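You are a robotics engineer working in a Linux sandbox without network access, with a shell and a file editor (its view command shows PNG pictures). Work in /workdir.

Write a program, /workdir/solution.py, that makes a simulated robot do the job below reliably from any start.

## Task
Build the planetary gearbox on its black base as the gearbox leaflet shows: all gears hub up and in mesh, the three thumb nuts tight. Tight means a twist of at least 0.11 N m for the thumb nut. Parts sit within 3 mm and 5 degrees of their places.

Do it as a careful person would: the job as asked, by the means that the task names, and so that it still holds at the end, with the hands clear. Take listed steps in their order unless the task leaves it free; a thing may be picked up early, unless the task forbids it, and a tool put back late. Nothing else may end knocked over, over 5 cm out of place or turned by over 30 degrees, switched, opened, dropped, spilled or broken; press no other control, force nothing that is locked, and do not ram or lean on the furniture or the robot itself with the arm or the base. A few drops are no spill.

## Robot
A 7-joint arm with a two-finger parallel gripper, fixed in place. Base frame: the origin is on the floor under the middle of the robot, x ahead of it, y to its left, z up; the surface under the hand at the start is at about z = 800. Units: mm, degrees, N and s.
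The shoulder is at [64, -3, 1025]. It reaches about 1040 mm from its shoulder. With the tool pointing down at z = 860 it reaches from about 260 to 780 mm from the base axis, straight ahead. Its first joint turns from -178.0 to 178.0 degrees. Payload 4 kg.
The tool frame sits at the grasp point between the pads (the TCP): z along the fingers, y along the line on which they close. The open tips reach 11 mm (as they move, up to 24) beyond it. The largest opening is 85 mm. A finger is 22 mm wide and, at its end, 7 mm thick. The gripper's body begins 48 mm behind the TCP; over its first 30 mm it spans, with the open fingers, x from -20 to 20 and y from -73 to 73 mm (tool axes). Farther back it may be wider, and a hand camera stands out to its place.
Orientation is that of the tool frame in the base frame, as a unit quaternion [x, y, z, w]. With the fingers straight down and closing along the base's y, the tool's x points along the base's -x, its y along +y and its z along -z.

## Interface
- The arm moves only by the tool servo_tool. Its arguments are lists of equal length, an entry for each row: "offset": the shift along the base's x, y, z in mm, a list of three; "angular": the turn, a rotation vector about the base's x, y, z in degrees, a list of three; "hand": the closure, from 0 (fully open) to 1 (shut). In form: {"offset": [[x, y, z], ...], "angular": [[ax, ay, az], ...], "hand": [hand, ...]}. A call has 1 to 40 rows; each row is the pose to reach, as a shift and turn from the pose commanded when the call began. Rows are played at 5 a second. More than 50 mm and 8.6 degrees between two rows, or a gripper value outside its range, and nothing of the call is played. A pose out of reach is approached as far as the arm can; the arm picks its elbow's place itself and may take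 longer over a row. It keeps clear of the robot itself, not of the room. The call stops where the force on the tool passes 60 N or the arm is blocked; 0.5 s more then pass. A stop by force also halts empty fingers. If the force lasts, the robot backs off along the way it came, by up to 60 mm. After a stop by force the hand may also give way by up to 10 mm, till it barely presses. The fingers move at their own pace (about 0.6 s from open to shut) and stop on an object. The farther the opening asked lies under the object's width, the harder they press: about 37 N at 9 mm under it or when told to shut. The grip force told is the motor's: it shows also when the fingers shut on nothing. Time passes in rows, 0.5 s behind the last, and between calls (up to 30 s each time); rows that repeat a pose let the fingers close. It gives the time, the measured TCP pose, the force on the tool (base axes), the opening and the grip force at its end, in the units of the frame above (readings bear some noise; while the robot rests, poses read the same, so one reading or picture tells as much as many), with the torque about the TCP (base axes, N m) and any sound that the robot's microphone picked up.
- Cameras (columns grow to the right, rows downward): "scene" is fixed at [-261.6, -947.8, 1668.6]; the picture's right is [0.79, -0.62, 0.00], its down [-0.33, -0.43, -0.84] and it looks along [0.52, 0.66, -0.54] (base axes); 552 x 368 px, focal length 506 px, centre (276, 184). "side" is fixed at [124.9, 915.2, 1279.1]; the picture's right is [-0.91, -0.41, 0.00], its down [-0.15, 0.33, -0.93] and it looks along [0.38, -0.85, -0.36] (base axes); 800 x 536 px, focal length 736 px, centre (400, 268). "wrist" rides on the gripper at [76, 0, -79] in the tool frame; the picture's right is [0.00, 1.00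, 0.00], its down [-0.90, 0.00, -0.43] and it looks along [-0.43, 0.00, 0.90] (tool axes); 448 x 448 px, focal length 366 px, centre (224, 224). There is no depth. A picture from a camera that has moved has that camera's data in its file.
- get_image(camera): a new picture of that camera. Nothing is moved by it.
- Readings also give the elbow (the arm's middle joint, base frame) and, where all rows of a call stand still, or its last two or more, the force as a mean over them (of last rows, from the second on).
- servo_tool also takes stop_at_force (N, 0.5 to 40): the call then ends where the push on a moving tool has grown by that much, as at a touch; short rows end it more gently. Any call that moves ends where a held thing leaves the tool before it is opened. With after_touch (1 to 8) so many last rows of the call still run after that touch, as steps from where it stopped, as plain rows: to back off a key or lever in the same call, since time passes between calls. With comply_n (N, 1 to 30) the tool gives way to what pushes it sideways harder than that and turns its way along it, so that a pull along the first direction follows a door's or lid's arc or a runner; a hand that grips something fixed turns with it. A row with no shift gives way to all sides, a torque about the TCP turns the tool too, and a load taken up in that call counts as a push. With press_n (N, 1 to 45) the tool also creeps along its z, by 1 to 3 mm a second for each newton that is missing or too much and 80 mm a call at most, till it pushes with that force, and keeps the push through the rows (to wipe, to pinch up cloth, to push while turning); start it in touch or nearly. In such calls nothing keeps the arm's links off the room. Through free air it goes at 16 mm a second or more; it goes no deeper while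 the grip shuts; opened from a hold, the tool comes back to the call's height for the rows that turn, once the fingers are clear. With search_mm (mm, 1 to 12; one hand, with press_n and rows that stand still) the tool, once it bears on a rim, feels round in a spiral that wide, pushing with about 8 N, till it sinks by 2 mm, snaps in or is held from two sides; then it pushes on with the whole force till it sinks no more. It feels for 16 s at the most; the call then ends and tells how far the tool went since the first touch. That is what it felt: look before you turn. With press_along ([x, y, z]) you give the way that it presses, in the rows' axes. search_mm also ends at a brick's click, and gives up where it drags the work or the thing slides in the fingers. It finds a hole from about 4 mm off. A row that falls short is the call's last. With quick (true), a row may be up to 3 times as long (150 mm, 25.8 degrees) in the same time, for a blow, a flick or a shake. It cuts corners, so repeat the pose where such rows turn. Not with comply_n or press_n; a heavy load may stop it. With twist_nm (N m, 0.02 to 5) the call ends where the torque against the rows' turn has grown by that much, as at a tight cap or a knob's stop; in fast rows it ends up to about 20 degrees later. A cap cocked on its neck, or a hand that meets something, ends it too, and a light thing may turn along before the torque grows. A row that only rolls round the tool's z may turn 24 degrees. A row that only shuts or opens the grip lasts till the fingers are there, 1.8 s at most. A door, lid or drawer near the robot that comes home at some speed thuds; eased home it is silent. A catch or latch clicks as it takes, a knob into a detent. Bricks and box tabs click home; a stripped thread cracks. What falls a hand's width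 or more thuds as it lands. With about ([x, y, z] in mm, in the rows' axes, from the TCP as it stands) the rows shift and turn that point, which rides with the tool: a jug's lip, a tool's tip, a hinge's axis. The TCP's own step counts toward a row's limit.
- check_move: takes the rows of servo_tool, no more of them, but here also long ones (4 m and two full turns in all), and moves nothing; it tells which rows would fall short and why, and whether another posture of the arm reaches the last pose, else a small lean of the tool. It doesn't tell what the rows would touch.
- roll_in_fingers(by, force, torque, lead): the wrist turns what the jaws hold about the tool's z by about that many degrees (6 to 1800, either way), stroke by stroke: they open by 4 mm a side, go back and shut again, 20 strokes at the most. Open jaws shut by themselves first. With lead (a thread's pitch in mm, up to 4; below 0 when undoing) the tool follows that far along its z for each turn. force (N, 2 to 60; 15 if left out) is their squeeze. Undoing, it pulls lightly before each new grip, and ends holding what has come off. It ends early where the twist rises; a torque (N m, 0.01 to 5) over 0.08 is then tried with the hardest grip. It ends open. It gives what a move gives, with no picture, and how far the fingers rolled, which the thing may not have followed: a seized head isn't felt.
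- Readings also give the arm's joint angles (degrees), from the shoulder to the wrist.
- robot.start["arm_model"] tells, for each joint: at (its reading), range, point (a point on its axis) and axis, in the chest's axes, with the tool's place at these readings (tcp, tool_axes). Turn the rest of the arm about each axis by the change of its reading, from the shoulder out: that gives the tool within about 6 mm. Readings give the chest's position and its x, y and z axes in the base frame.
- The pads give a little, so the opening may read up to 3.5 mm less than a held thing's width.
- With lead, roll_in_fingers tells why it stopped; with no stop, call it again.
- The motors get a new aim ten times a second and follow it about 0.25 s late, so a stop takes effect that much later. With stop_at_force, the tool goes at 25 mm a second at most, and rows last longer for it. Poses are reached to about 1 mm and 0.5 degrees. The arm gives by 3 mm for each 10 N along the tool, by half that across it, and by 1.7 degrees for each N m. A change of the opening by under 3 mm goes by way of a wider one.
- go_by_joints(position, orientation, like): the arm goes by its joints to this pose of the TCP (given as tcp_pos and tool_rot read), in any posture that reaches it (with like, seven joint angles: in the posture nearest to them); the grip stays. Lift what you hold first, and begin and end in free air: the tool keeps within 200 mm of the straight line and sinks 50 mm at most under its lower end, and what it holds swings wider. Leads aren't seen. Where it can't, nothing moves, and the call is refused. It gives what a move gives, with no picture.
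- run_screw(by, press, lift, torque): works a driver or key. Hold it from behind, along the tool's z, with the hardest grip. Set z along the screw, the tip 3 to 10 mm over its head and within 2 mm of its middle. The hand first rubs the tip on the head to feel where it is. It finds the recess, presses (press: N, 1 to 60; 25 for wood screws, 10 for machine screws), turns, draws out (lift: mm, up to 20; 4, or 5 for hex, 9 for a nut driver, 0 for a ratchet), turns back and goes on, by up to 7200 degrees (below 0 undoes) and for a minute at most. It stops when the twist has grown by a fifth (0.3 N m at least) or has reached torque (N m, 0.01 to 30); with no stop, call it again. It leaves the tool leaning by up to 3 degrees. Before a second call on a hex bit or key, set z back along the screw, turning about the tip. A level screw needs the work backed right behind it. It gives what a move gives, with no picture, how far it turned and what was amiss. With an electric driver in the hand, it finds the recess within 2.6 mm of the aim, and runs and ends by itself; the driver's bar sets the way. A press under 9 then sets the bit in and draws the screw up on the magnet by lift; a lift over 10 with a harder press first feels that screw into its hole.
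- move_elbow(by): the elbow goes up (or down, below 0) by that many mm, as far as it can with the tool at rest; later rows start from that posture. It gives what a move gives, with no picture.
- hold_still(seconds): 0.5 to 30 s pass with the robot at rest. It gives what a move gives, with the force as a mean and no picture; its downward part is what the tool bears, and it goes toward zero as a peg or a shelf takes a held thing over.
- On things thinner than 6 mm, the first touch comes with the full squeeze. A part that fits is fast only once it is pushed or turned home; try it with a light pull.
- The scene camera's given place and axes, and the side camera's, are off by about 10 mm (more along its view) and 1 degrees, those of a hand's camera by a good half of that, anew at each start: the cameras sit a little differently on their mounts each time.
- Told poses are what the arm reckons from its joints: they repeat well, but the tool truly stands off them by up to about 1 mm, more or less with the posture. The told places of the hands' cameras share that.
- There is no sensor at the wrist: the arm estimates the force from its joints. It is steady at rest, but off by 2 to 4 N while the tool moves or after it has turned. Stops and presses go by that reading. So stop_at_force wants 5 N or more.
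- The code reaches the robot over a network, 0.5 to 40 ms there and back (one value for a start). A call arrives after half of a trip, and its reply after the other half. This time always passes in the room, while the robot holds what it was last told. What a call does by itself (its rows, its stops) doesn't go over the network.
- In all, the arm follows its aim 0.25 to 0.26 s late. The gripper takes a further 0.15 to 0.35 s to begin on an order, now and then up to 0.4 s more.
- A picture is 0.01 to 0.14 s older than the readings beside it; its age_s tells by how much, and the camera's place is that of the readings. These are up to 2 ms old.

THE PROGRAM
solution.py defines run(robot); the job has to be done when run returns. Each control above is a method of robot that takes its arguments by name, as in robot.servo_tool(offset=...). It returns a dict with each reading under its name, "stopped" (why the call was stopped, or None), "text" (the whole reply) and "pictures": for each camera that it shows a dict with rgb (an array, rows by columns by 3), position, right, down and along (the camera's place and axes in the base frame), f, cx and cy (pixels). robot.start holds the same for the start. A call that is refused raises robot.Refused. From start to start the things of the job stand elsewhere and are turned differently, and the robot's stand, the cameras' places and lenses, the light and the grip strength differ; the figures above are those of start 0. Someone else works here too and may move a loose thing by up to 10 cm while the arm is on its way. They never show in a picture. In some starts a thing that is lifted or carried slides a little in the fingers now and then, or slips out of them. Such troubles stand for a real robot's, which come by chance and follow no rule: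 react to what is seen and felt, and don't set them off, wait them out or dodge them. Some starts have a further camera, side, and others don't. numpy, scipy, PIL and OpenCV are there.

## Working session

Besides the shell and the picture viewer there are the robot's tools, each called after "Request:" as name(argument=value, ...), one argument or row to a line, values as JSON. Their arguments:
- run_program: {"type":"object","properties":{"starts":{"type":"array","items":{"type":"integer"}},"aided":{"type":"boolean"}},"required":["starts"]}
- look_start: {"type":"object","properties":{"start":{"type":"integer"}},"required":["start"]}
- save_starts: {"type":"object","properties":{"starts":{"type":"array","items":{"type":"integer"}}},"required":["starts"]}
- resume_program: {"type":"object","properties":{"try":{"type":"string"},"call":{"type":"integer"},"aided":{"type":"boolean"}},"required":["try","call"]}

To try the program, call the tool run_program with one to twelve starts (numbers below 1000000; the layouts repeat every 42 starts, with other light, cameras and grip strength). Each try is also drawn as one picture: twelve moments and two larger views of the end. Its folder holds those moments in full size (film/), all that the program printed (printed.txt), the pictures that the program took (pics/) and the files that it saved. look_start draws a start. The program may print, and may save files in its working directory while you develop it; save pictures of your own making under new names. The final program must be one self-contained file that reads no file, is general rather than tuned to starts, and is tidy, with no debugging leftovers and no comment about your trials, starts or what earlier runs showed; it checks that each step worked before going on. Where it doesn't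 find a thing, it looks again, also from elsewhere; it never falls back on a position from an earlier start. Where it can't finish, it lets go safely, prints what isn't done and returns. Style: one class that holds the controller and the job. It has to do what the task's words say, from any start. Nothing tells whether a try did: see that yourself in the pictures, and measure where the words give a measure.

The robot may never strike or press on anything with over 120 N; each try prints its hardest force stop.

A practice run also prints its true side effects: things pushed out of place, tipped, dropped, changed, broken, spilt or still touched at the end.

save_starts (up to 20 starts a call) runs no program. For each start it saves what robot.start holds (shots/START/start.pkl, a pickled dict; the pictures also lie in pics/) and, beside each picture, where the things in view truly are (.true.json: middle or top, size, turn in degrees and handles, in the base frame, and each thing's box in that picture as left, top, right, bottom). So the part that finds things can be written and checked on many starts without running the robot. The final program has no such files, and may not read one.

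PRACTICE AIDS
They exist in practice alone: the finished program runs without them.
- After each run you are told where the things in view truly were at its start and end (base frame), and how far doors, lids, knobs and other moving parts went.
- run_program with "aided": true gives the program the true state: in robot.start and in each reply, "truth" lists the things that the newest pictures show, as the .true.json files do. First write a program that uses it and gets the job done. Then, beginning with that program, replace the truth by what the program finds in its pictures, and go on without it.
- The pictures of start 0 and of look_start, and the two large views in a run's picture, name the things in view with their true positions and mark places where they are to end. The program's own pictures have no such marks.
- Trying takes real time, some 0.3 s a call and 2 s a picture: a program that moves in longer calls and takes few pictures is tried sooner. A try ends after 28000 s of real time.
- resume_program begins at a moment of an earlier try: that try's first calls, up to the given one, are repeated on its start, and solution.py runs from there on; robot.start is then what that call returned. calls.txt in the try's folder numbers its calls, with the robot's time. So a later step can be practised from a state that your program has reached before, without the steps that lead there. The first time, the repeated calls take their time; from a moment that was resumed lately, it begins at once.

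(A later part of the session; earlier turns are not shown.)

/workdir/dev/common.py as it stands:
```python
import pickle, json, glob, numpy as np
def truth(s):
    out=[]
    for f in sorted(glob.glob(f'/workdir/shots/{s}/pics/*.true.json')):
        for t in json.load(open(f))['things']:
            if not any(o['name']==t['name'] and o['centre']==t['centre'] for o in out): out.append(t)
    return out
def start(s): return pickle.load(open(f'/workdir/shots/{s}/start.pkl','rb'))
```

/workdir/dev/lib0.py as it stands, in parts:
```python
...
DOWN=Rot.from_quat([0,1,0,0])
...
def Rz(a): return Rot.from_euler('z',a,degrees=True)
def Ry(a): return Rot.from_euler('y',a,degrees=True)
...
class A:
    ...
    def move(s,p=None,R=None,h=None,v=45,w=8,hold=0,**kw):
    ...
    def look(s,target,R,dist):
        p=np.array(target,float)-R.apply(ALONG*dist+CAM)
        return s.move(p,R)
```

Request:
run_program(
  starts=[0],
  aided=true,
)

```text
start 0: the program ran to its end; ended at 26 s after 27 calls; force stops 0; side effects: none; picture: runs/004_start0/film.png
truly, at the start (base frame, mm): planet pin middle [613.0, 271.0, 815.0], turned 111.0 degrees; planet gear middle [348.0, 185.0, 810.0], turned 53.0 degrees; planet pin middle [608.0, 155.0, 815.0], turned -41.0 degrees; planet gear middle [604.0, 431.0, 810.0], turned 43.0 degrees; planet pin middle [638.0, -11.0, 815.0], turned -40.0 degrees; planet gear middle [609.0, 213.0, 810.0], turned -77.0 degrees; sun gear middle [366.0, 83.0, 810.0], turned 170.0 degrees; ring gear middle [369.0, -16.0, 834.0], turned -81.0 degrees; bearing bridge middle [405.0, -379.0, 815.0], turned 73.0 degrees; thumb nut middle [613.0, -202.0, 807.0], turned 119.0 degrees; thumb nut middle [562.0, -37.0, 807.0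], turned 79.0 degrees; thumb nut middle [579.0, -165.0, 811.0], turned -86.0 degrees; gear board middle [452.0, 260.0, 809.0], turned -88.0 degrees; gearbox base middle [520.0, 55.0, 860.0], turned -90.0 degrees
truly, at the end (base frame, mm): planet pin middle [613.0, 271.0, 815.0], turned 111.0 degrees; planet gear middle [348.0, 185.0, 810.0], turned 53.0 degrees; planet pin middle [608.0, 155.0, 815.0], turned -41.0 degrees; planet gear middle [604.0, 431.0, 810.0], turned 43.0 degrees; planet pin middle [638.0, -11.0, 815.0], turned -40.0 degrees; planet gear middle [609.0, 213.0, 810.0], turned -77.0 degrees; sun gear middle [366.0, 83.0, 810.0], turned 170.0 degrees; ring gear middle [369.0, -16.0, 834.0], turned -81.0 degrees; bearing bridge middle [405.0, -379.0, 815.0], turned 73.0 degrees; thumb nut middle [613.0, -202.0, 807.0], turned 119.0 degrees; thumb nut middle [562.0, -37.0, 807.0], turned 79.0 degrees; thumb nut middle [579.0, -165.0, 811.0], turned -86.0 degrees; gearbox base middle [520.0, 55.0, 860.0], turned -90.0 degrees; ring board middle [470.0, -227.0, 804.0], turned -90.0 degrees; gear board middle [452.0, 260.0, 809.0], turned -88.0 degrees
truly, parts that move: vise release button slides from 0 (shut) to 6 (open) mm: -0 at the start, -0 to -0 on the way, -0 at the end; vise jaw slides from 0 (shut) to 97 (open) mm: 61.6 at the start, 61.6 to 61.6 on the way, 61.6 at the end
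00.0, 1065.0]}, {'name': 'gearbox base', 'centre': [520.0, 55.0, 860.0], 'size': [128.0, 118.0, 120.0], 'yaw': -90.0, 'tilt': 0, 'foot_top_z': [800.0, 920.0]}]
taken dict_keys(['stopped', 'text', 'taken', 'truth', 'pictures']) 0.9003090858459473
[{'name': 'planet pin', 'centre': [613.0, 271.0, 815.0], 'size': [8.0, 8.0, 30.0], 'yaw': 111.0, 'tilt': 0, 'foot_top_z': [800.0, 830.0]}, {'name': 'planet gear', 'centre': [348.0, 185.0, 810.0], 'size': [27.0, 27.0, 20.0], 'yaw': 53.0, 'tilt': 0, 'foot_top_z': [800.0, 820.0]}, {'name': 'planet pin', 'centre': [608.0, 155.0, 815.0], 'size': [8.0, 8.0, 30.0], 'yaw': -41.0, 'tilt': 0, 'foot_top_z': [800.0, 830.0]}, {'name': 'planet gear', 'centre': [604.0, 431.0, 810.0], 'size': [27.0, 27.0, 20.0], 'yaw': 43.0, 'tilt': 0, 'foot_top_z': [800.0, 820.0]}, {'name': 'planet pin', 'centre': [638.0, -11.0, 815.0], 'size': [8.0, 8.0, 30.0], 'yaw': -40.0, 'tilt': 0, 'foot_top_z': [800.0, 830.0]}, {'name': 'planet gear', 'centre': [609.0, 213.0, 810.0], 'size': [27.0, 27.0, 20.0], 'yaw': -77.0, 'tilt': 0, 'foot_top_z': [800.0, 820.0]}, {'name': 'sun gear', 'centre': [366.0, 83.0, 810.0], 'size': [27.0, 27.0, 21.0], 'yaw': 170.0, 'tilt': 0, 'foot_top_z': [800.0, 821.0]}, {'name': 'ring gear', 'centre': [369.0, -16.0, 834.0], 'size': [90.0, 89.0, 68.0], 'yaw': -81.0, 'tilt': 0, 'foot_top_z': [800.0, 868.0]}, {'name': 'bearing bridge', 'centre': [405.0, -379.0, 815.0], 'size': [114.0, 101.0, 18.0], 'yaw': 73.0, 'tilt': 5, 'foot_top_z': [800.0, 831.0]}, {'name': 'thumb nut', 'centre': [613.0, -202.0, 807.0], 'size': [22.0, 22.0, 15.0], 'yaw': 119.0, 'tilt': 0, 'foot_top_z': [800.0, 815.0]}, {'name': 'thumb nut', 'centre': [562.0, -37.0, 807.0], 'size': [22.0, 22.0, 15.0], 'yaw': 79.0, 'tilt': 0, 'foot_top_z': [800.0, 815.0]}, {'name': 'thumb nut',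 'centre': [579.0, -165.0, 811.0], 'size': [22.0, 22.0, 15.0], 'yaw': -86.0, 'tilt': 90, 'foot_top_z': [797.0, 824.0]}, {'name': 'gearbox base', 'centre': [520.0, 55.0, 860.0], 'size': [128.0, 118.0, 120.0], 'yaw': -90.0, 'tilt': 0, 'foot_top_z': [800.0, 920.0]}, {'name': 'gear board', 'centre': [452.0, 260.0, 809.0], 'size': [240.0, 110.0, 18.0], 'yaw': -88.0, 'tilt': 0, 'foot_top_z': [800.0, 818.0]}, {'name': 'ring board', 'centre': [470.0, -227.0, 804.0], 'size': [270.0, 190.0, 8.0], 'yaw': -90.0, 'tilt': 0, 'foot_top_z': [800.0, 808.0]}, {'name': 'gearbox leaflet', 'centre': [755.0, 320.0, 933.0], 'size': [420.0, 193.0, 265.0], 'yaw': -89.0, 'tilt': 0, 'foot_top_z': [800.0, 1065.0]}]
```

```bash
cd /workdir && ls -R runs/004_start0 | head -80; head -c 2500 runs/004_start0/printed.txt; cat runs/004_start0/calls.txt | cut -c1-200 | head
```

```text
runs/004_start0:
calls.txt
film
film.png
pics
printed.txt
solution.py

runs/004_start0/film:
00_0s.png
01_0s.png
02_7s.png
03_7s.png
04_13s.png
05_13s.png
06_18s.png
07_18s.png
08_24s.png
09_24s.png
10_26s.png
11_26s.png

runs/004_start0/pics:
000_scene.json
000_scene.png
000_side.json
000_side.png
000_wrist.json
000_wrist.png
002_wrist.json
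002_wrist.png
004_wrist.json
004_wrist.png
007_wrist.json
007_wrist.png
009_wrist.json
009_wrist.png
011_wrist.json
011_wrist.png
013_wrist.json
013_wrist.png
016_wrist.json
016_wrist.png
018_wrist.json
018_wrist.png
020_wrist.json
020_wrist.png
023_wrist.json
023_wrist.png
026_wrist.json
026_wrist.png
029_wrist.json
029_wrist.png
031_wrist.json
031_wrist.png
/workdir/runs/004_start0 ['.link', 'solution.py', 'printed.txt', 'pics'] True 2
['Refused', 'start']
clock: 1.5
tcp_pos: [503.6, 285.1, 1135.6]
tool_rot: [-0.001, 0.97, -0.001, 0.244]
force: [-1.7, 0.8, 0.1]
wrist_torque: [-0.07, -0.01, 0.16]
gripper_width: 85.2
grip_force: 0.1
joint angles: [47.4, 13.5, 4.9, 81.2, 19.6, 65.4, 132.1]
elbow: [130.8, 68.7, 1434.0]
joints allow a turn about the tool's z of: [360.0, -40.0]
chest position: [-0.0, 0.1, 1024.9]
chest axes: [[1.0, 0.0, 0.0], [0.0, 1.0, 0.0], [0.0, 0.0, 1.0]] dict_keys(['stopped', 'text', 'clock', 'tcp_pos', 'tool_rot', 'force', 'wrist_torque', 'gripper_width', 'grip_force', 'joint angles', 'elbow', "joints allow a turn about the tool's z of", 'chest position', 'chest axes', 'truth', 'pictures']) [] 2.2260706424713135
[{'name': 'planet pin', 'centre': [613.0, 271.0, 815.0], 'size': [8.0, 8.0, 30.0], 'yaw': 111.0, 'tilt': 0, 'foot_top_z': [800.0, 830.0]}, {'name': 'planet gear', 'centre': [348.0, 185.0, 810.0], 'size': [27.0, 27.0, 20.0], 'yaw': 53.0, 'tilt': 0, 'foot_top_z': [800.0, 820.0]}, {'name': 'planet pin', 'centre': [608.0, 155.0, 815.0], 'size': [8.0, 8.0, 30.0], 'yaw': -41.0, 'tilt': 0, 'foot_top_z': [800.0, 830.0]}, {'name': 'planet gear', 'centre': [604.0, 431.0, 810.0], 'size': [27.0, 27.0, 20.0], 'yaw': 43.0, 'tilt': 0, 'foot_top_z': [800.0, 820.0]}, {'name': 'planet pin', 'centre': [638.0, -11.0, 815.0], 'size': [8.0, 8.0, 30.0], 'yaw': -40.0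, 'tilt': 0, 'foot_top_z': [800.0, 830.0]}, {'name': 'planet gear', 'centre': [609.0, 213.0, 810.0], 'size': [27.0, 27.0, 20.0], 'yaw': -77.0, 'tilt': 0, 'foot_top_z': [800.0, 820.0]}, {'name': 'sun gear', 'centre': [366.0, 83.0, 810.0], 'size': [27.0, 27.0, 21.0], 'yaw': 170.0, 'tilt': 0, 'foot_top_z': [800.0, 821.0]}, {'name': 'ring gear', 'centre': [369.0, -16.0, 834.0], 'size': [90.0, 89.0, 68.0], 'yaw': -81.0, 'tilt': 0, 'foot_top_z': [800.0, 868.0]}, {'name': 'bearing bridge', 'centre': [405.0, -379.0, 815.0], 'size': [114.0, 101.0, 18.0], 'yaw': 73.0, 'tilt': 5, 'foot_top_z': [800.0, 831.0]}, {'name': 'thumb nut', 'centre': [613.0, -202.0, 807.0], 'size': [22.0, 22.0, 15.0], 'yaw': 119.0, 'tilt': 0, 'foot_top_z': [800.0, 815.0]}, {'name': 'thumb nut', 'centre': [562.0, -37.0, 807.0], 'size': [22.0, 22.0, 15.0], 'yaw': 79.0, 'tilt': 0, 'foot_top_z': [800.0, 815.0]}, {'name': 'thumb nut', 'centre': [579.0, -165.0, 811.0], 'size': [22.0, 22.0, 15.0], 'yaw': -86.0, 'tilt': 90, 'foot_top_z': [797.0, 824.0]}, {'name': 'gear board', 'centre': [451 1.5 s servo_tool
2 1.5 s get_image
3 4.3 s servo_tool
4 4.3 s get_image
5 6.8 s servo_tool
6 6.9 s get_image
7 8.1 s servo_tool
8 8.1 s get_image
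9 10.0 s servo_tool
10 10.0 s get_image
```

View /workdir/runs/004_start0/film.png

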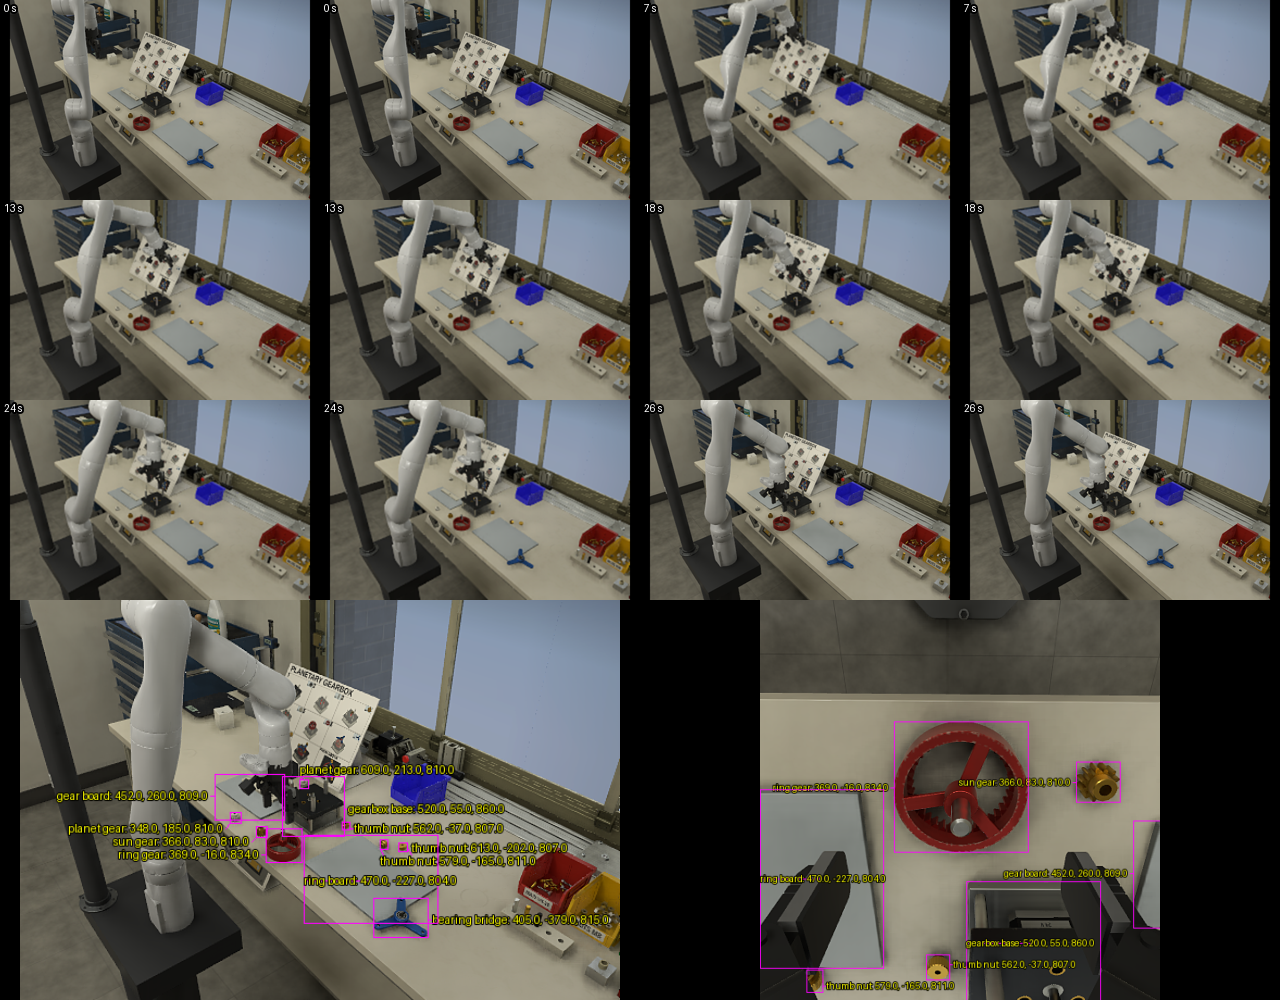

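```bash
cd /workdir && python3 -c "
import cv2,numpy as np
L=lambda n:cv2.imread(f'runs/004_start0/pics/{n:03d}_wrist.png')[::-1,::-1]
ims=[L(n) for n in (4,7,9,11,13,16,18,20,23)]
cv2.imwrite('/tmp/a.png',np.vstack([np.hstack(ims[i*3:i*3+3]) for i in range(3)]))
cv2.imwrite('/tmp/b.png',cv2.resize(np.hstack([L(26),L(29)]),None,fx=2,fy=2,interpolation=cv2.INTER_CUBIC))
"
```

```text
(no output)
```

View /tmp/a.png

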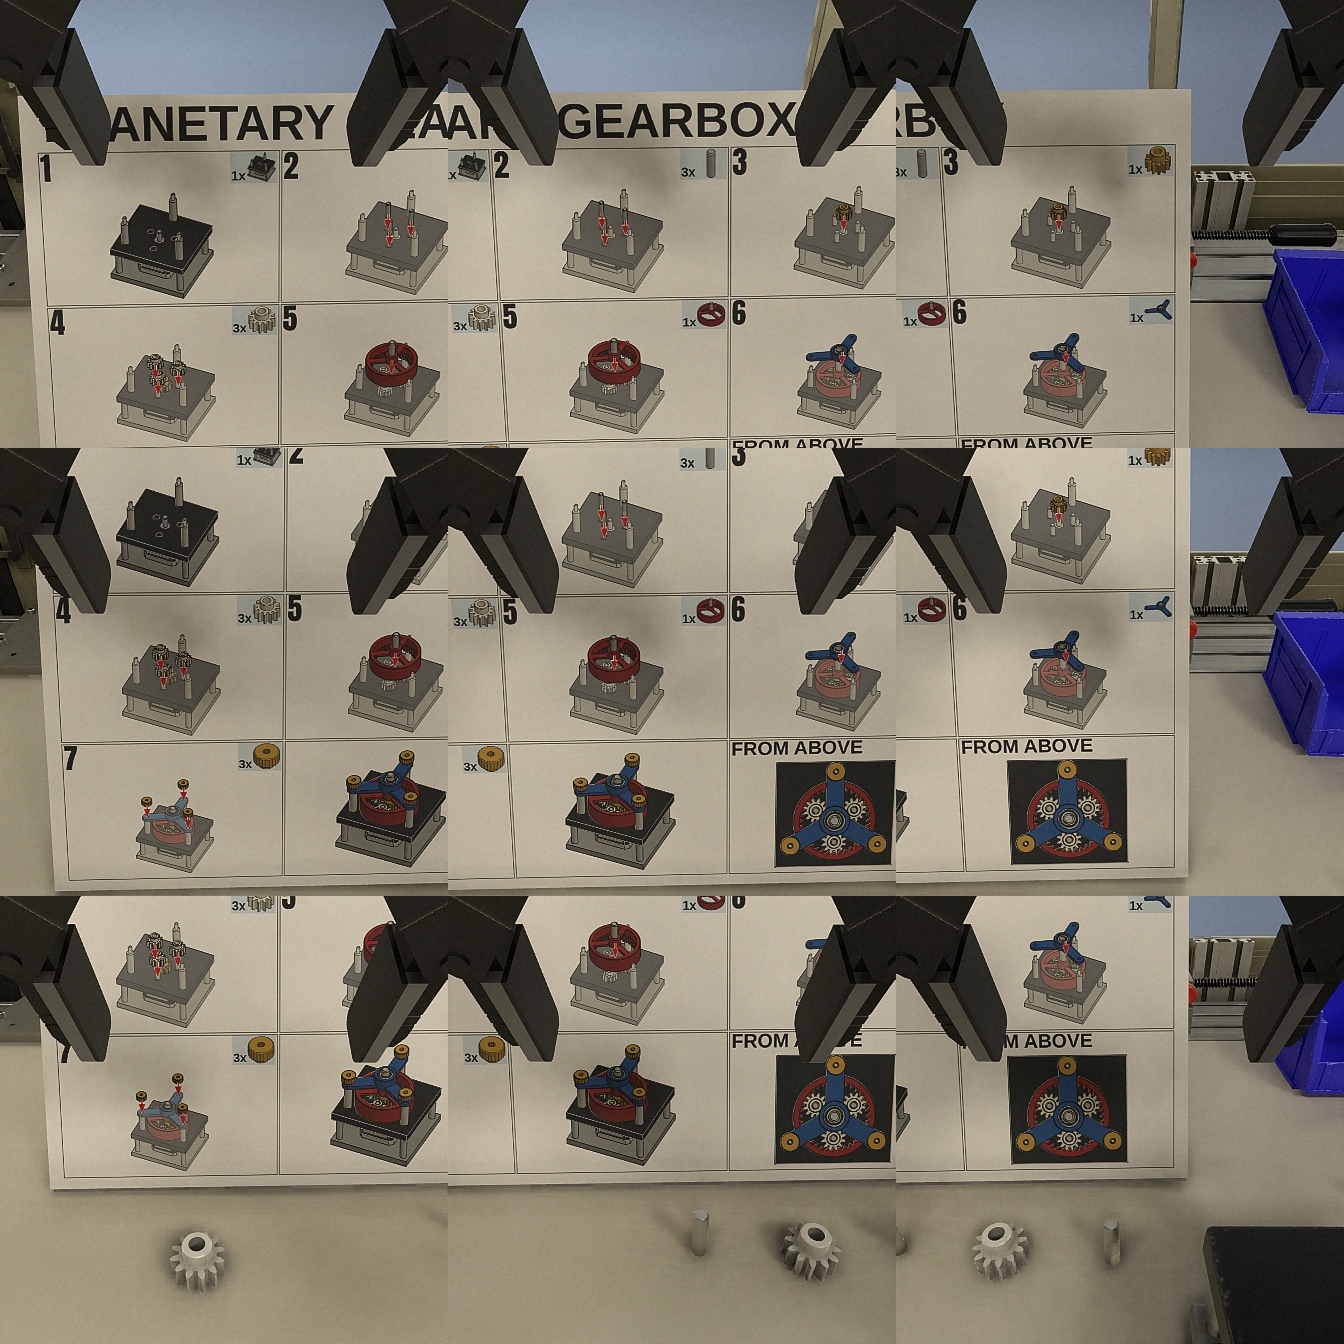

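View /tmp/b.png

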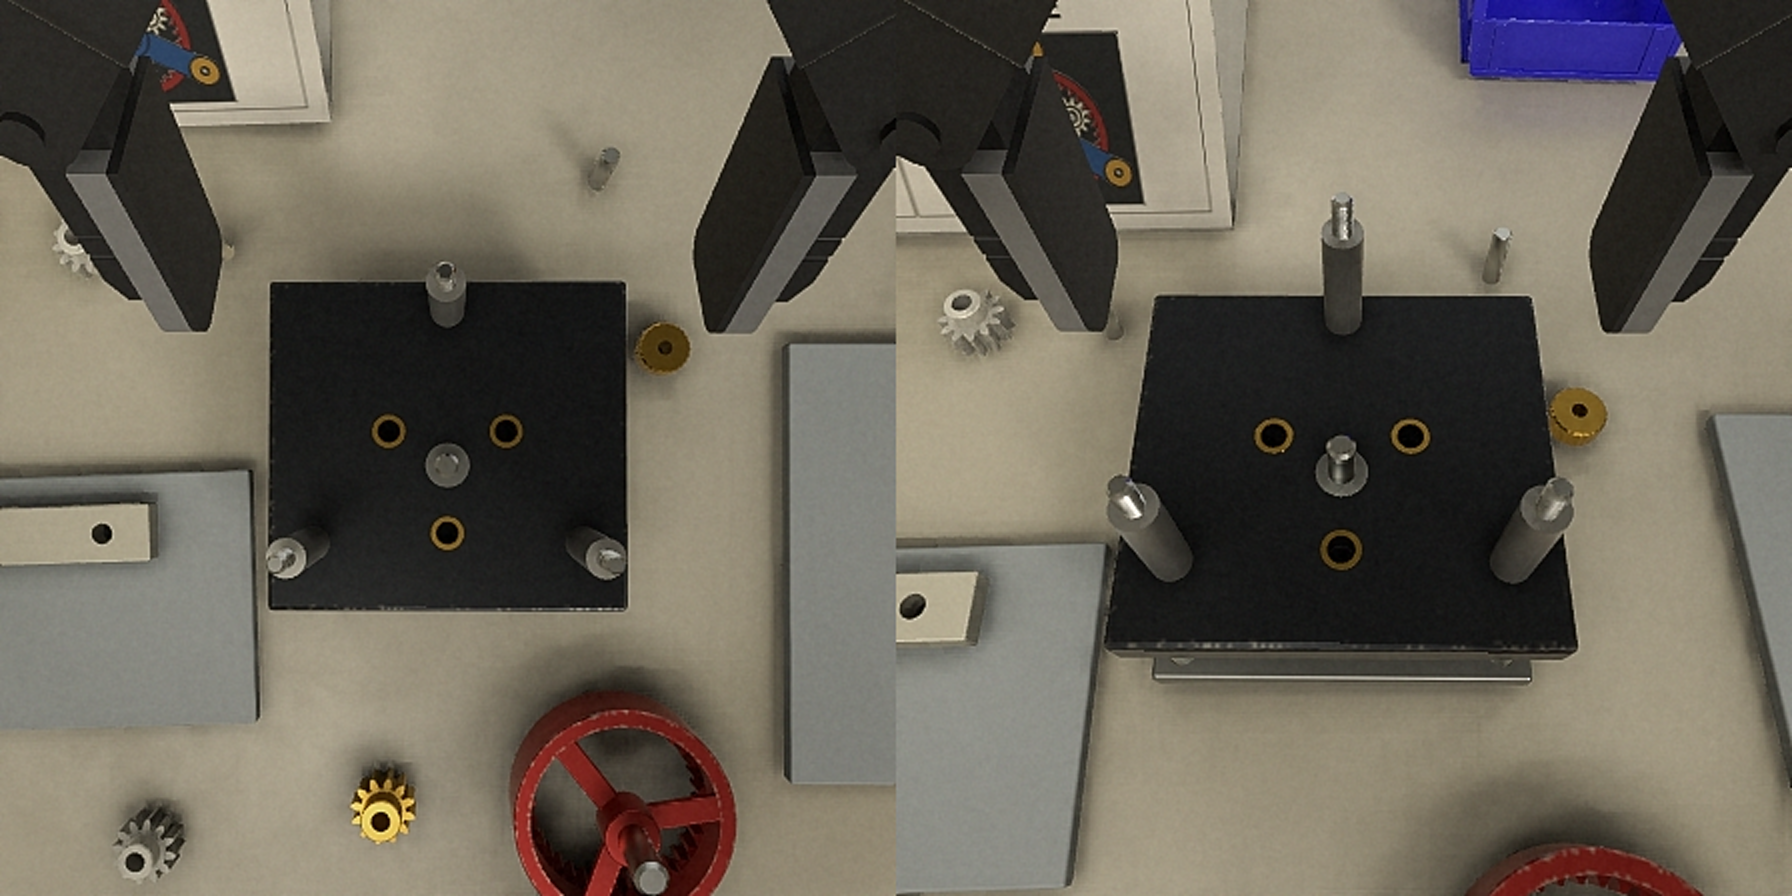

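```bash
cd /workdir/dev && python3 -c "
from common import *
import collections,cv2
d=collections.defaultdict(list)
im=np.full((700,1200,3),255,np.uint8)
col={'planet pin':(0,0,0),'planet gear':(128,128,128),'sun gear':(0,160,220),'ring gear':(0,0,200),'bearing bridge':(200,80,0),'thumb nut':(0,180,0)}
for s in range(42):
    T=truth(s); b=[t for t in T if t['name']=='gearbox base']
    odd=[(t['name'],t['tilt']) for t in T if t['tilt']>12]
    print(s,odd,'maxr',max(int(np.hypot(t['centre'][0]-60,t['centre'][1])) for t in T if t['name'] in col),'minr',min(int(np.hypot(t['centre'][0]-60,t['centre'][1])) for t in T if t['name'] in col))
    if not b: continue
    b=b[0]; a=np.radians(b['yaw']+90); R=np.array([[np.cos(a),np.sin(a)],[-np.sin(a),np.cos(a)]])
    for t in T:
        p=R@(np.array(t['centre'][:2])-b['centre'][:2]); d[t['name']].append([*p,t['yaw']-b['yaw']])
        if t['name'] in col: cv2.circle(im,(int(600-p[1]),int(350-p[0])),int(t['size'][0]/2),col[t['name']],2 if t['tilt'] else 1)
cv2.rectangle(im,(600-64,350-59),(664,409),(0,0,0),2)
cv2.imwrite('/tmp/a.png',im)
for k,v in d.items(): print(k,np.min(v,0).round(),np.max(v,0).round())
for a,b in((0,42),(1,43),(3,45)):
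    print([t['centre'] for t in truth(a)][:6],[t['centre'] for t in truth(b)][:6])
"
cd /workdir; cat dev/lib0.py > solution.py
cat >> solution.py <<'E'
def run(robot):
    a=A(robot); P=[]
    def shot(tag):
        r=robot.get_image(camera='wrist'); P.append((tag,r['pictures']['wrist'],a.last['tcp_pos'],a.last['tool_rot'],a.last['gripper_width']))
    B=[515,55,865]
    for yaw,pitch,d in [(0,25,200),(0,0,200),(0,-20,200),(60,0,200),(60,25,200),(100,10,200),(-35,0,200),(-35,-20,220),(0,25,170),(0,-40,200)]:
        r=a.look(B,Rz(yaw)*Ry(pitch)*DOWN,d); shot('base'); print(yaw,pitch,r['joint angles'],r['stopped'],np.round(a.p-r['tcp_pos'],1))
    a.move(a.p+[0,0,80],DOWN)
    for tag,c in [('sun',[366,83,815]),('planet',[348,185,815]),('ring',[369,-16,850]),('bridge',[405,-379,830]),('nut',[596,-184,810]),('pin',[638,-11,840])]:
        for yaw,pitch,d in [(0,25,150),(0,0,150),(70,-25,160)]:
            if tag=='pin': yaw=80
            r=a.look(c,Rz(yaw)*Ry(pitch)*DOWN,d+60)
            r=a.look(c,Rz(yaw)*Ry(pitch)*DOWN,d); shot(tag); print(tag,r['joint angles'],r['stopped'],np.round(a.p-r['tcp_pos'],1))
        a.move([*a.p[:2],1000],DOWN)
    for h in (0.2,0.4,0.6,0.7,0.8,0.9,1):
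        r=a.move(h=h,hold=3); shot('hand'); print(h,r['gripper_width'],r['grip_force'])
    pickle.dump(P,open('P.pkl','wb'))
E
```

```text
0 [('thumb nut', 90)] maxr 694 minr 309
1 [('planet pin', 90)] maxr 658 minr 295
2 [('sun gear', 28), ('thumb nut', 48)] maxr 789 minr 426
3 [] maxr 668 minr 336
4 [('planet gear', 31)] maxr 774 minr 403
5 [] maxr 762 minr 209
6 [('planet gear', 20)] maxr 764 minr 470
7 [('thumb nut', 90)] maxr 672 minr 367
8 [] maxr 693 minr 395
9 [] maxr 671 minr 284
10 [('thumb nut', 90)] maxr 663 minr 318
11 [('sun gear', 28), ('thumb nut', 90)] maxr 675 minr 340
12 [] maxr 670 minr 456
13 [('planet gear', 25), ('planet gear', 27), ('thumb nut', 90)] maxr 634 minr 345
14 [] maxr 685 minr 398
15 [('planet gear', 28), ('planet gear', 34)] maxr 710 minr 434
16 [] maxr 713 minr 402
17 [('planet gear', 30)] maxr 712 minr 348
18 [] maxr 700 minr 353
19 [] maxr 687 minr 413
20 [('thumb nut', 90)] maxr 721 minr 404
21 [('planet gear', 25)] maxr 726 minr 334
22 [] maxr 623 minr 283
23 [] maxr 768 minr 435
24 [] maxr 778 minr 414
25 [] maxr 685 minr 415
26 [('thumb nut', 180)] maxr 733 minr 349
27 [] maxr 670 minr 371
28 [] maxr 724 minr 444
29 [('sun gear', 28), ('thumb nut', 15)] maxr 774 minr 429
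30 [] maxr 603 minr 326
31 [] maxr 769 minr 462
32 [('planet gear', 26)] maxr 654 minr 371
33 [] maxr 805 minr 462
34 [] maxr 587 minr 382
35 [('planet gear', 20)] maxr 716 minr 419
36 [] maxr 704 minr 424
37 [] maxr 725 minr 482
38 [('sun gear', 20)] maxr 635 minr 301
39 [] maxr 686 minr 362
40 [('planet gear', 36), ('sun gear', 28)] maxr 684 minr 363
41 [('thumb nut', 46)] maxr 700 minr 330
planet pin [-186. -120.  -87.] [174. 441. 310.]
planet gear [-172. -176.  -85.] [129. 418. 270.]
sun gear [-170.  -98. -131.] [109. 401. 273.]
ring gear [-185. -358. -128.] [119.  37. 268.]
bearing bridge [-163. -435. -100.] [  66. -246.  257.]
thumb nut [-177. -425.  -87.] [202. 190. 266.]
gear board [-68. 203.  -4.] [ 19. 261.   2.]
gearbox base [0. 0. 0.] [0. 0. 0.]
ring board [ -65. -258.  -13.] [ -12. -238.    7.]
gearbox leaflet [238. 202.  -5.] [252. 230.   3.]
[[613.0, 271.0, 815.0], [348.0, 185.0, 810.0], [608.0, 155.0, 815.0], [604.0, 431.0, 810.0], [638.0, -11.0, 815.0], [609.0, 213.0, 810.0]] [[613.0, 271.0, 815.0], [348.0, 185.0, 810.0], [608.0, 155.0, 815.0], [604.0, 431.0, 810.0], [609.0, 213.0, 810.0], [366.0, 83.0, 810.0]]
[[590.0, 391.0, 815.0], [352.0, 249.0, 810.0], [561.0, 318.0, 804.0], [389.0, 305.0, 810.0], [336.0, 105.0, 815.0], [451.0, 499.0, 818.0]] [[590.0, 391.0, 815.0], [352.0, 248.0, 810.0], [561.0, 318.0, 804.0], [389.0, 305.0, 810.0], [336.0, 105.0, 815.0], [451.0, 499.0, 818.0]]
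[[581.0, 186.0, 815.0], [430.0, 392.0, 810.0], [620.0, 45.0, 815.0], [389.0, 69.0, 810.0], [616.0, 290.0, 815.0], [602.0, -98.0, 810.0]] [[581.0, 186.0, 815.0], [430.0, 392.0, 810.0], [620.0, 45.0, 815.0], [389.0, 69.0, 810.0], [616.0, 290.0, 815.0], [602.0, -98.0, 810.0]]
```

View /tmp/a.png

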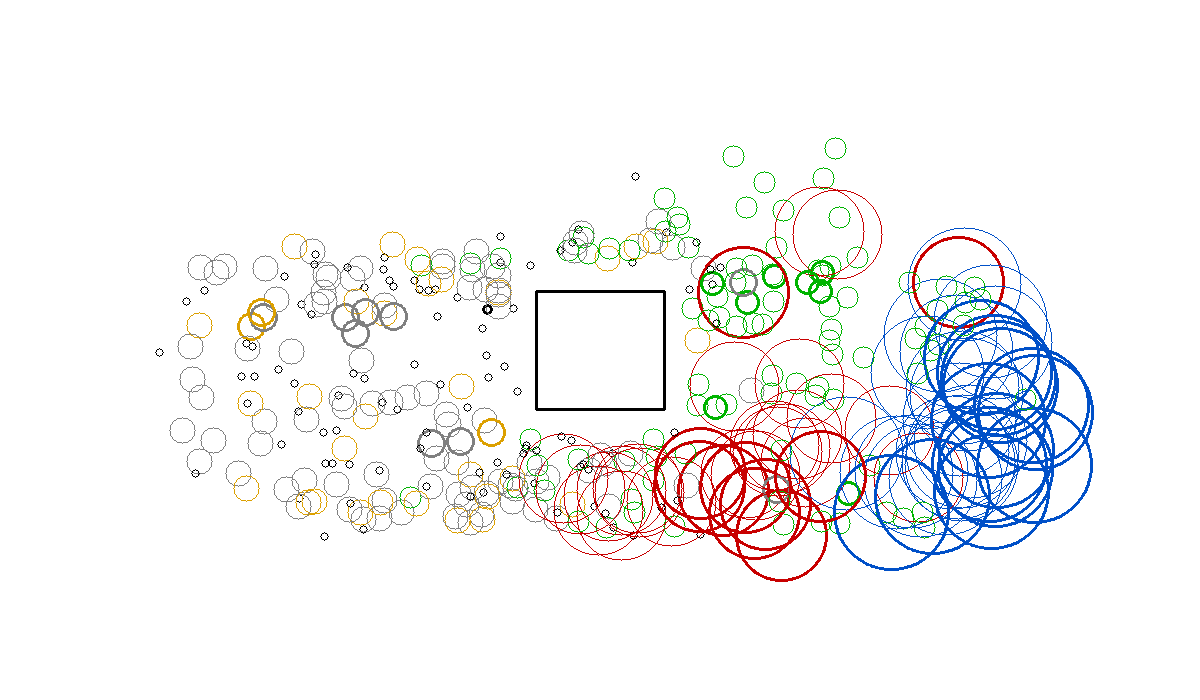

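Request:
run_program(
  starts=[0],
)

```text
start 0: the program ran to its end; ended at 99 s after 95 calls; force stops 0; side effects: none; picture: runs/005_start0/film.png
truly, at the start (base frame, mm): planet pin middle [613.0, 271.0, 815.0], turned 111.0 degrees; planet gear middle [348.0, 185.0, 810.0], turned 53.0 degrees; planet pin middle [608.0, 155.0, 815.0], turned -41.0 degrees; planet gear middle [604.0, 431.0, 810.0], turned 43.0 degrees; planet pin middle [638.0, -11.0, 815.0], turned -40.0 degrees; planet gear middle [609.0, 213.0, 810.0], turned -77.0 degrees; sun gear middle [366.0, 83.0, 810.0], turned 170.0 degrees; ring gear middle [369.0, -16.0, 834.0], turned -81.0 degrees; bearing bridge middle [405.0, -379.0, 815.0], turned 73.0 degrees; thumb nut middle [613.0, -202.0, 807.0], turned 119.0 degrees; thumb nut middle [562.0, -37.0, 807.0], turned 79.0 degrees; thumb nut middle [579.0, -165.0, 811.0], turned -86.0 degrees; gear board middle [452.0, 260.0, 809.0], turned -88.0 degrees; gearbox base middle [520.0, 55.0, 860.0], turned -90.0 degrees
truly, at the end (base frame, mm): planet pin middle [613.0, 271.0, 815.0], turned 111.0 degrees; planet gear middle [348.0, 185.0, 810.0], turned 53.0 degrees; planet pin middle [608.0, 155.0, 815.0], turned -41.0 degrees; planet gear middle [604.0, 431.0, 810.0], turned 43.0 degrees; planet pin middle [638.0, -11.0, 815.0], turned -40.0 degrees; planet gear middle [609.0, 213.0, 810.0], turned -77.0 degrees; sun gear middle [366.0, 83.0, 810.0], turned 170.0 degrees; ring gear middle [369.0, -16.0, 834.0], turned -81.0 degrees; bearing bridge middle [405.0, -379.0, 815.0], turned 73.0 degrees; thumb nut middle [613.0, -202.0, 807.0], turned 119.0 degrees; thumb nut middle [562.0, -37.0,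 807.0], turned 79.0 degrees; thumb nut middle [579.0, -165.0, 811.0], turned -86.0 degrees; gearbox base middle [520.0, 55.0, 860.0], turned -90.0 degrees; ring board middle [470.0, -227.0, 804.0], turned -90.0 degrees; parts bin middle [832.0, -61.0, 838.0], turned -92.0 degrees; vise release button middle [915.0, 77.0, 848.0], slid to -0.0 (shut 0.0, open 6.0)
truly, parts that move: vise release button slides from 0 (shut) to 6 (open) mm: -0 at the start, -0 to -0 on the way, -0 at the end
0 25 [1.9, 48.7, -7.2, 53.0, 2.0, 103.3, 172.2] None [-0.4  0.6  0.4]
0 0 [-2.5, 23.8, -13.3, 92.3, 5.8, 64.5, 167.8] None [0.1 0.5 0.3]
0 -20 [-1.7, 9.1, -13.3, 118.9, 10.6, 33.2, 161.1] None [-0.3 -0.4 -0.3]
60 0 [-32.6, 70.4, -109.6, 90.4, 69.2, 108.1, 175.5] None [-0.6  0.9 -0.3]
60 25 [-20.5, 69.4, -102.4, 79.9, 70.4, 117.2, 175.4] None [12.3 18.2 -2.6]
100 10 [-20.7, 69.4, -102.5, 80.4, 70.3, 117.2, 175.5] None [-4.5 -3.2  3.2]
-35 0 [-39.4, 43.9, -77.9, 95.4, 43.1, 70.6, 60.7] None [-4.8 -3.4  3.8]
-35 -20 [-34.0, 27.3, -76.1, 114.9, 55.0, 56.6, 38.6] None [-4.6 -3.3  3.4]
0 25 [-21.1, 66.5, -73.2, 55.5, 41.4, 107.0, 105.6] None [-4.6 -3.2  3.9]
0 -40 [-58.7, 32.9, -88.5, 144.6, 110.5, 38.3, 28.0] None [-5.1 -2.9  3.4]
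sun [-30.0, 56.3, -64.7, 96.9, 31.3, 76.2, 96.3] None [-4.5 -3.8  3.8]
sun [-40.0, 38.5, -70.6, 122.6, 42.0, 47.3, 86.0] None [-4.5 -2.9  4.1]
sun [-63.8, 67.7, -96.8, 127.8, 56.2, 57.4, 153.5] None [-4.  -3.3  3.9]
planet [-16.4, 55.1, -62.4, 96.3, 27.5, 70.8, 87.5] None [-4.4 -3.5  4.5]
planet [-18.4, 35.3, -63.5, 120.7, 39.1, 43.4, 73.0] None [-3.7 -3.1  4.4]
planet [-46.3, 57.5, -90.4, 131.8, 60.3, 43.1, 134.3] None [-4.  -3.1  4.3]
ring [-42.6, 54.4, -68.0, 94.0, 32.7, 85.6, 106.5] None [-4.6 -3.5  4.1]
ring [-62.0, 40.3, -80.6, 118.9, 39.5, 57.7, 103.2] None [-4.3 -3.8  4.7]
ring [-73.7, 80.2, -112.2, 118.4, 54.3, 83.1, 162.4] None [-4.1 -3.5  3.9]
bridge [-55.7, 68.0, -56.0, 47.4, 50.9, 108.2, 157.3] None [-4.  -2.9  3.7]
bridge [-79.5, 59.4, -68.5, 77.0, 47.5, 80.3, 154.4] None [-4.7 -3.1  4.6]
bridge [-81.8, 87.0, -108.6, 77.7, 75.4, 105.3, 168.9] None [-24.2 -41.4  30.3]
nut [-17.1, 69.7, 1.0, 28.6, 6.2, 108.3, 117.9] None [39.2 17.6  5.8]
nut [-23.9, 44.3, -4.0, 76.1, 3.1, 62.8, 119.3] None [38.2 17.6  7.2]
nut [-66.6, 68.2, -75.6, 75.4, 43.7, 75.2, 169.8] None [38.7 17.   7.3]
pin [-8.4, 60.1, -53.4, 67.5, 62.1, 96.5, 135.6] None [38.7 17.3  7.2]
pin [-29.9, 57.4, -66.0, 75.8, 52.8, 81.4, 144.9] None [38.9 17.5  7.4]
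pin [-49.7, 65.4, -77.9, 77.6, 43.2, 73.7, 159.9] None [38.6 17.3  7.4]
0.2 68.0 0.0
0.4 51.2 0.1
0.6 34.0 0.1
0.7 25.2 0.1
0.8 17.2 0.0
0.9 8.4 0.0
1 0.0 25.7
```

```bash
cd /workdir && cat >> dev/common.py <<'E'
import cv2
def sheet(ims,cols,path='/tmp/a.png',scale=1,labels=None):
    ims=[np.ascontiguousarray(cv2.resize(np.ascontiguousarray(i),None,fx=scale,fy=scale,interpolation=cv2.INTER_CUBIC if scale>1 else cv2.INTER_AREA)) for i in ims]
    h=max(i.shape[0] for i in ims); w=max(i.shape[1] for i in ims)
    out=np.zeros((h*(-(-len(ims)//cols)),w*cols,3),np.uint8)
    for k,i in enumerate(ims):
        if i.ndim==2: i=np.dstack([i]*3)
        if labels: cv2.putText(i,str(labels[k]),(3,14),0,0.45,(0,255,0),1)
        out[k//cols*h:k//cols*h+i.shape[0],k%cols*w:k%cols*w+i.shape[1]]=i
    cv2.imwrite(path,out[:,:,::-1])
E
cd dev; python3 -c "
from common import *
P=pickle.load(open('../runs/005_start0/P.pkl','rb'))
ids=list(range(10,28))+[32,34]
sheet([P[i][1]['rgb'][::-1,::-1] for i in ids],5,scale=0.85,labels=ids)
"
```

```text
(no output)
```

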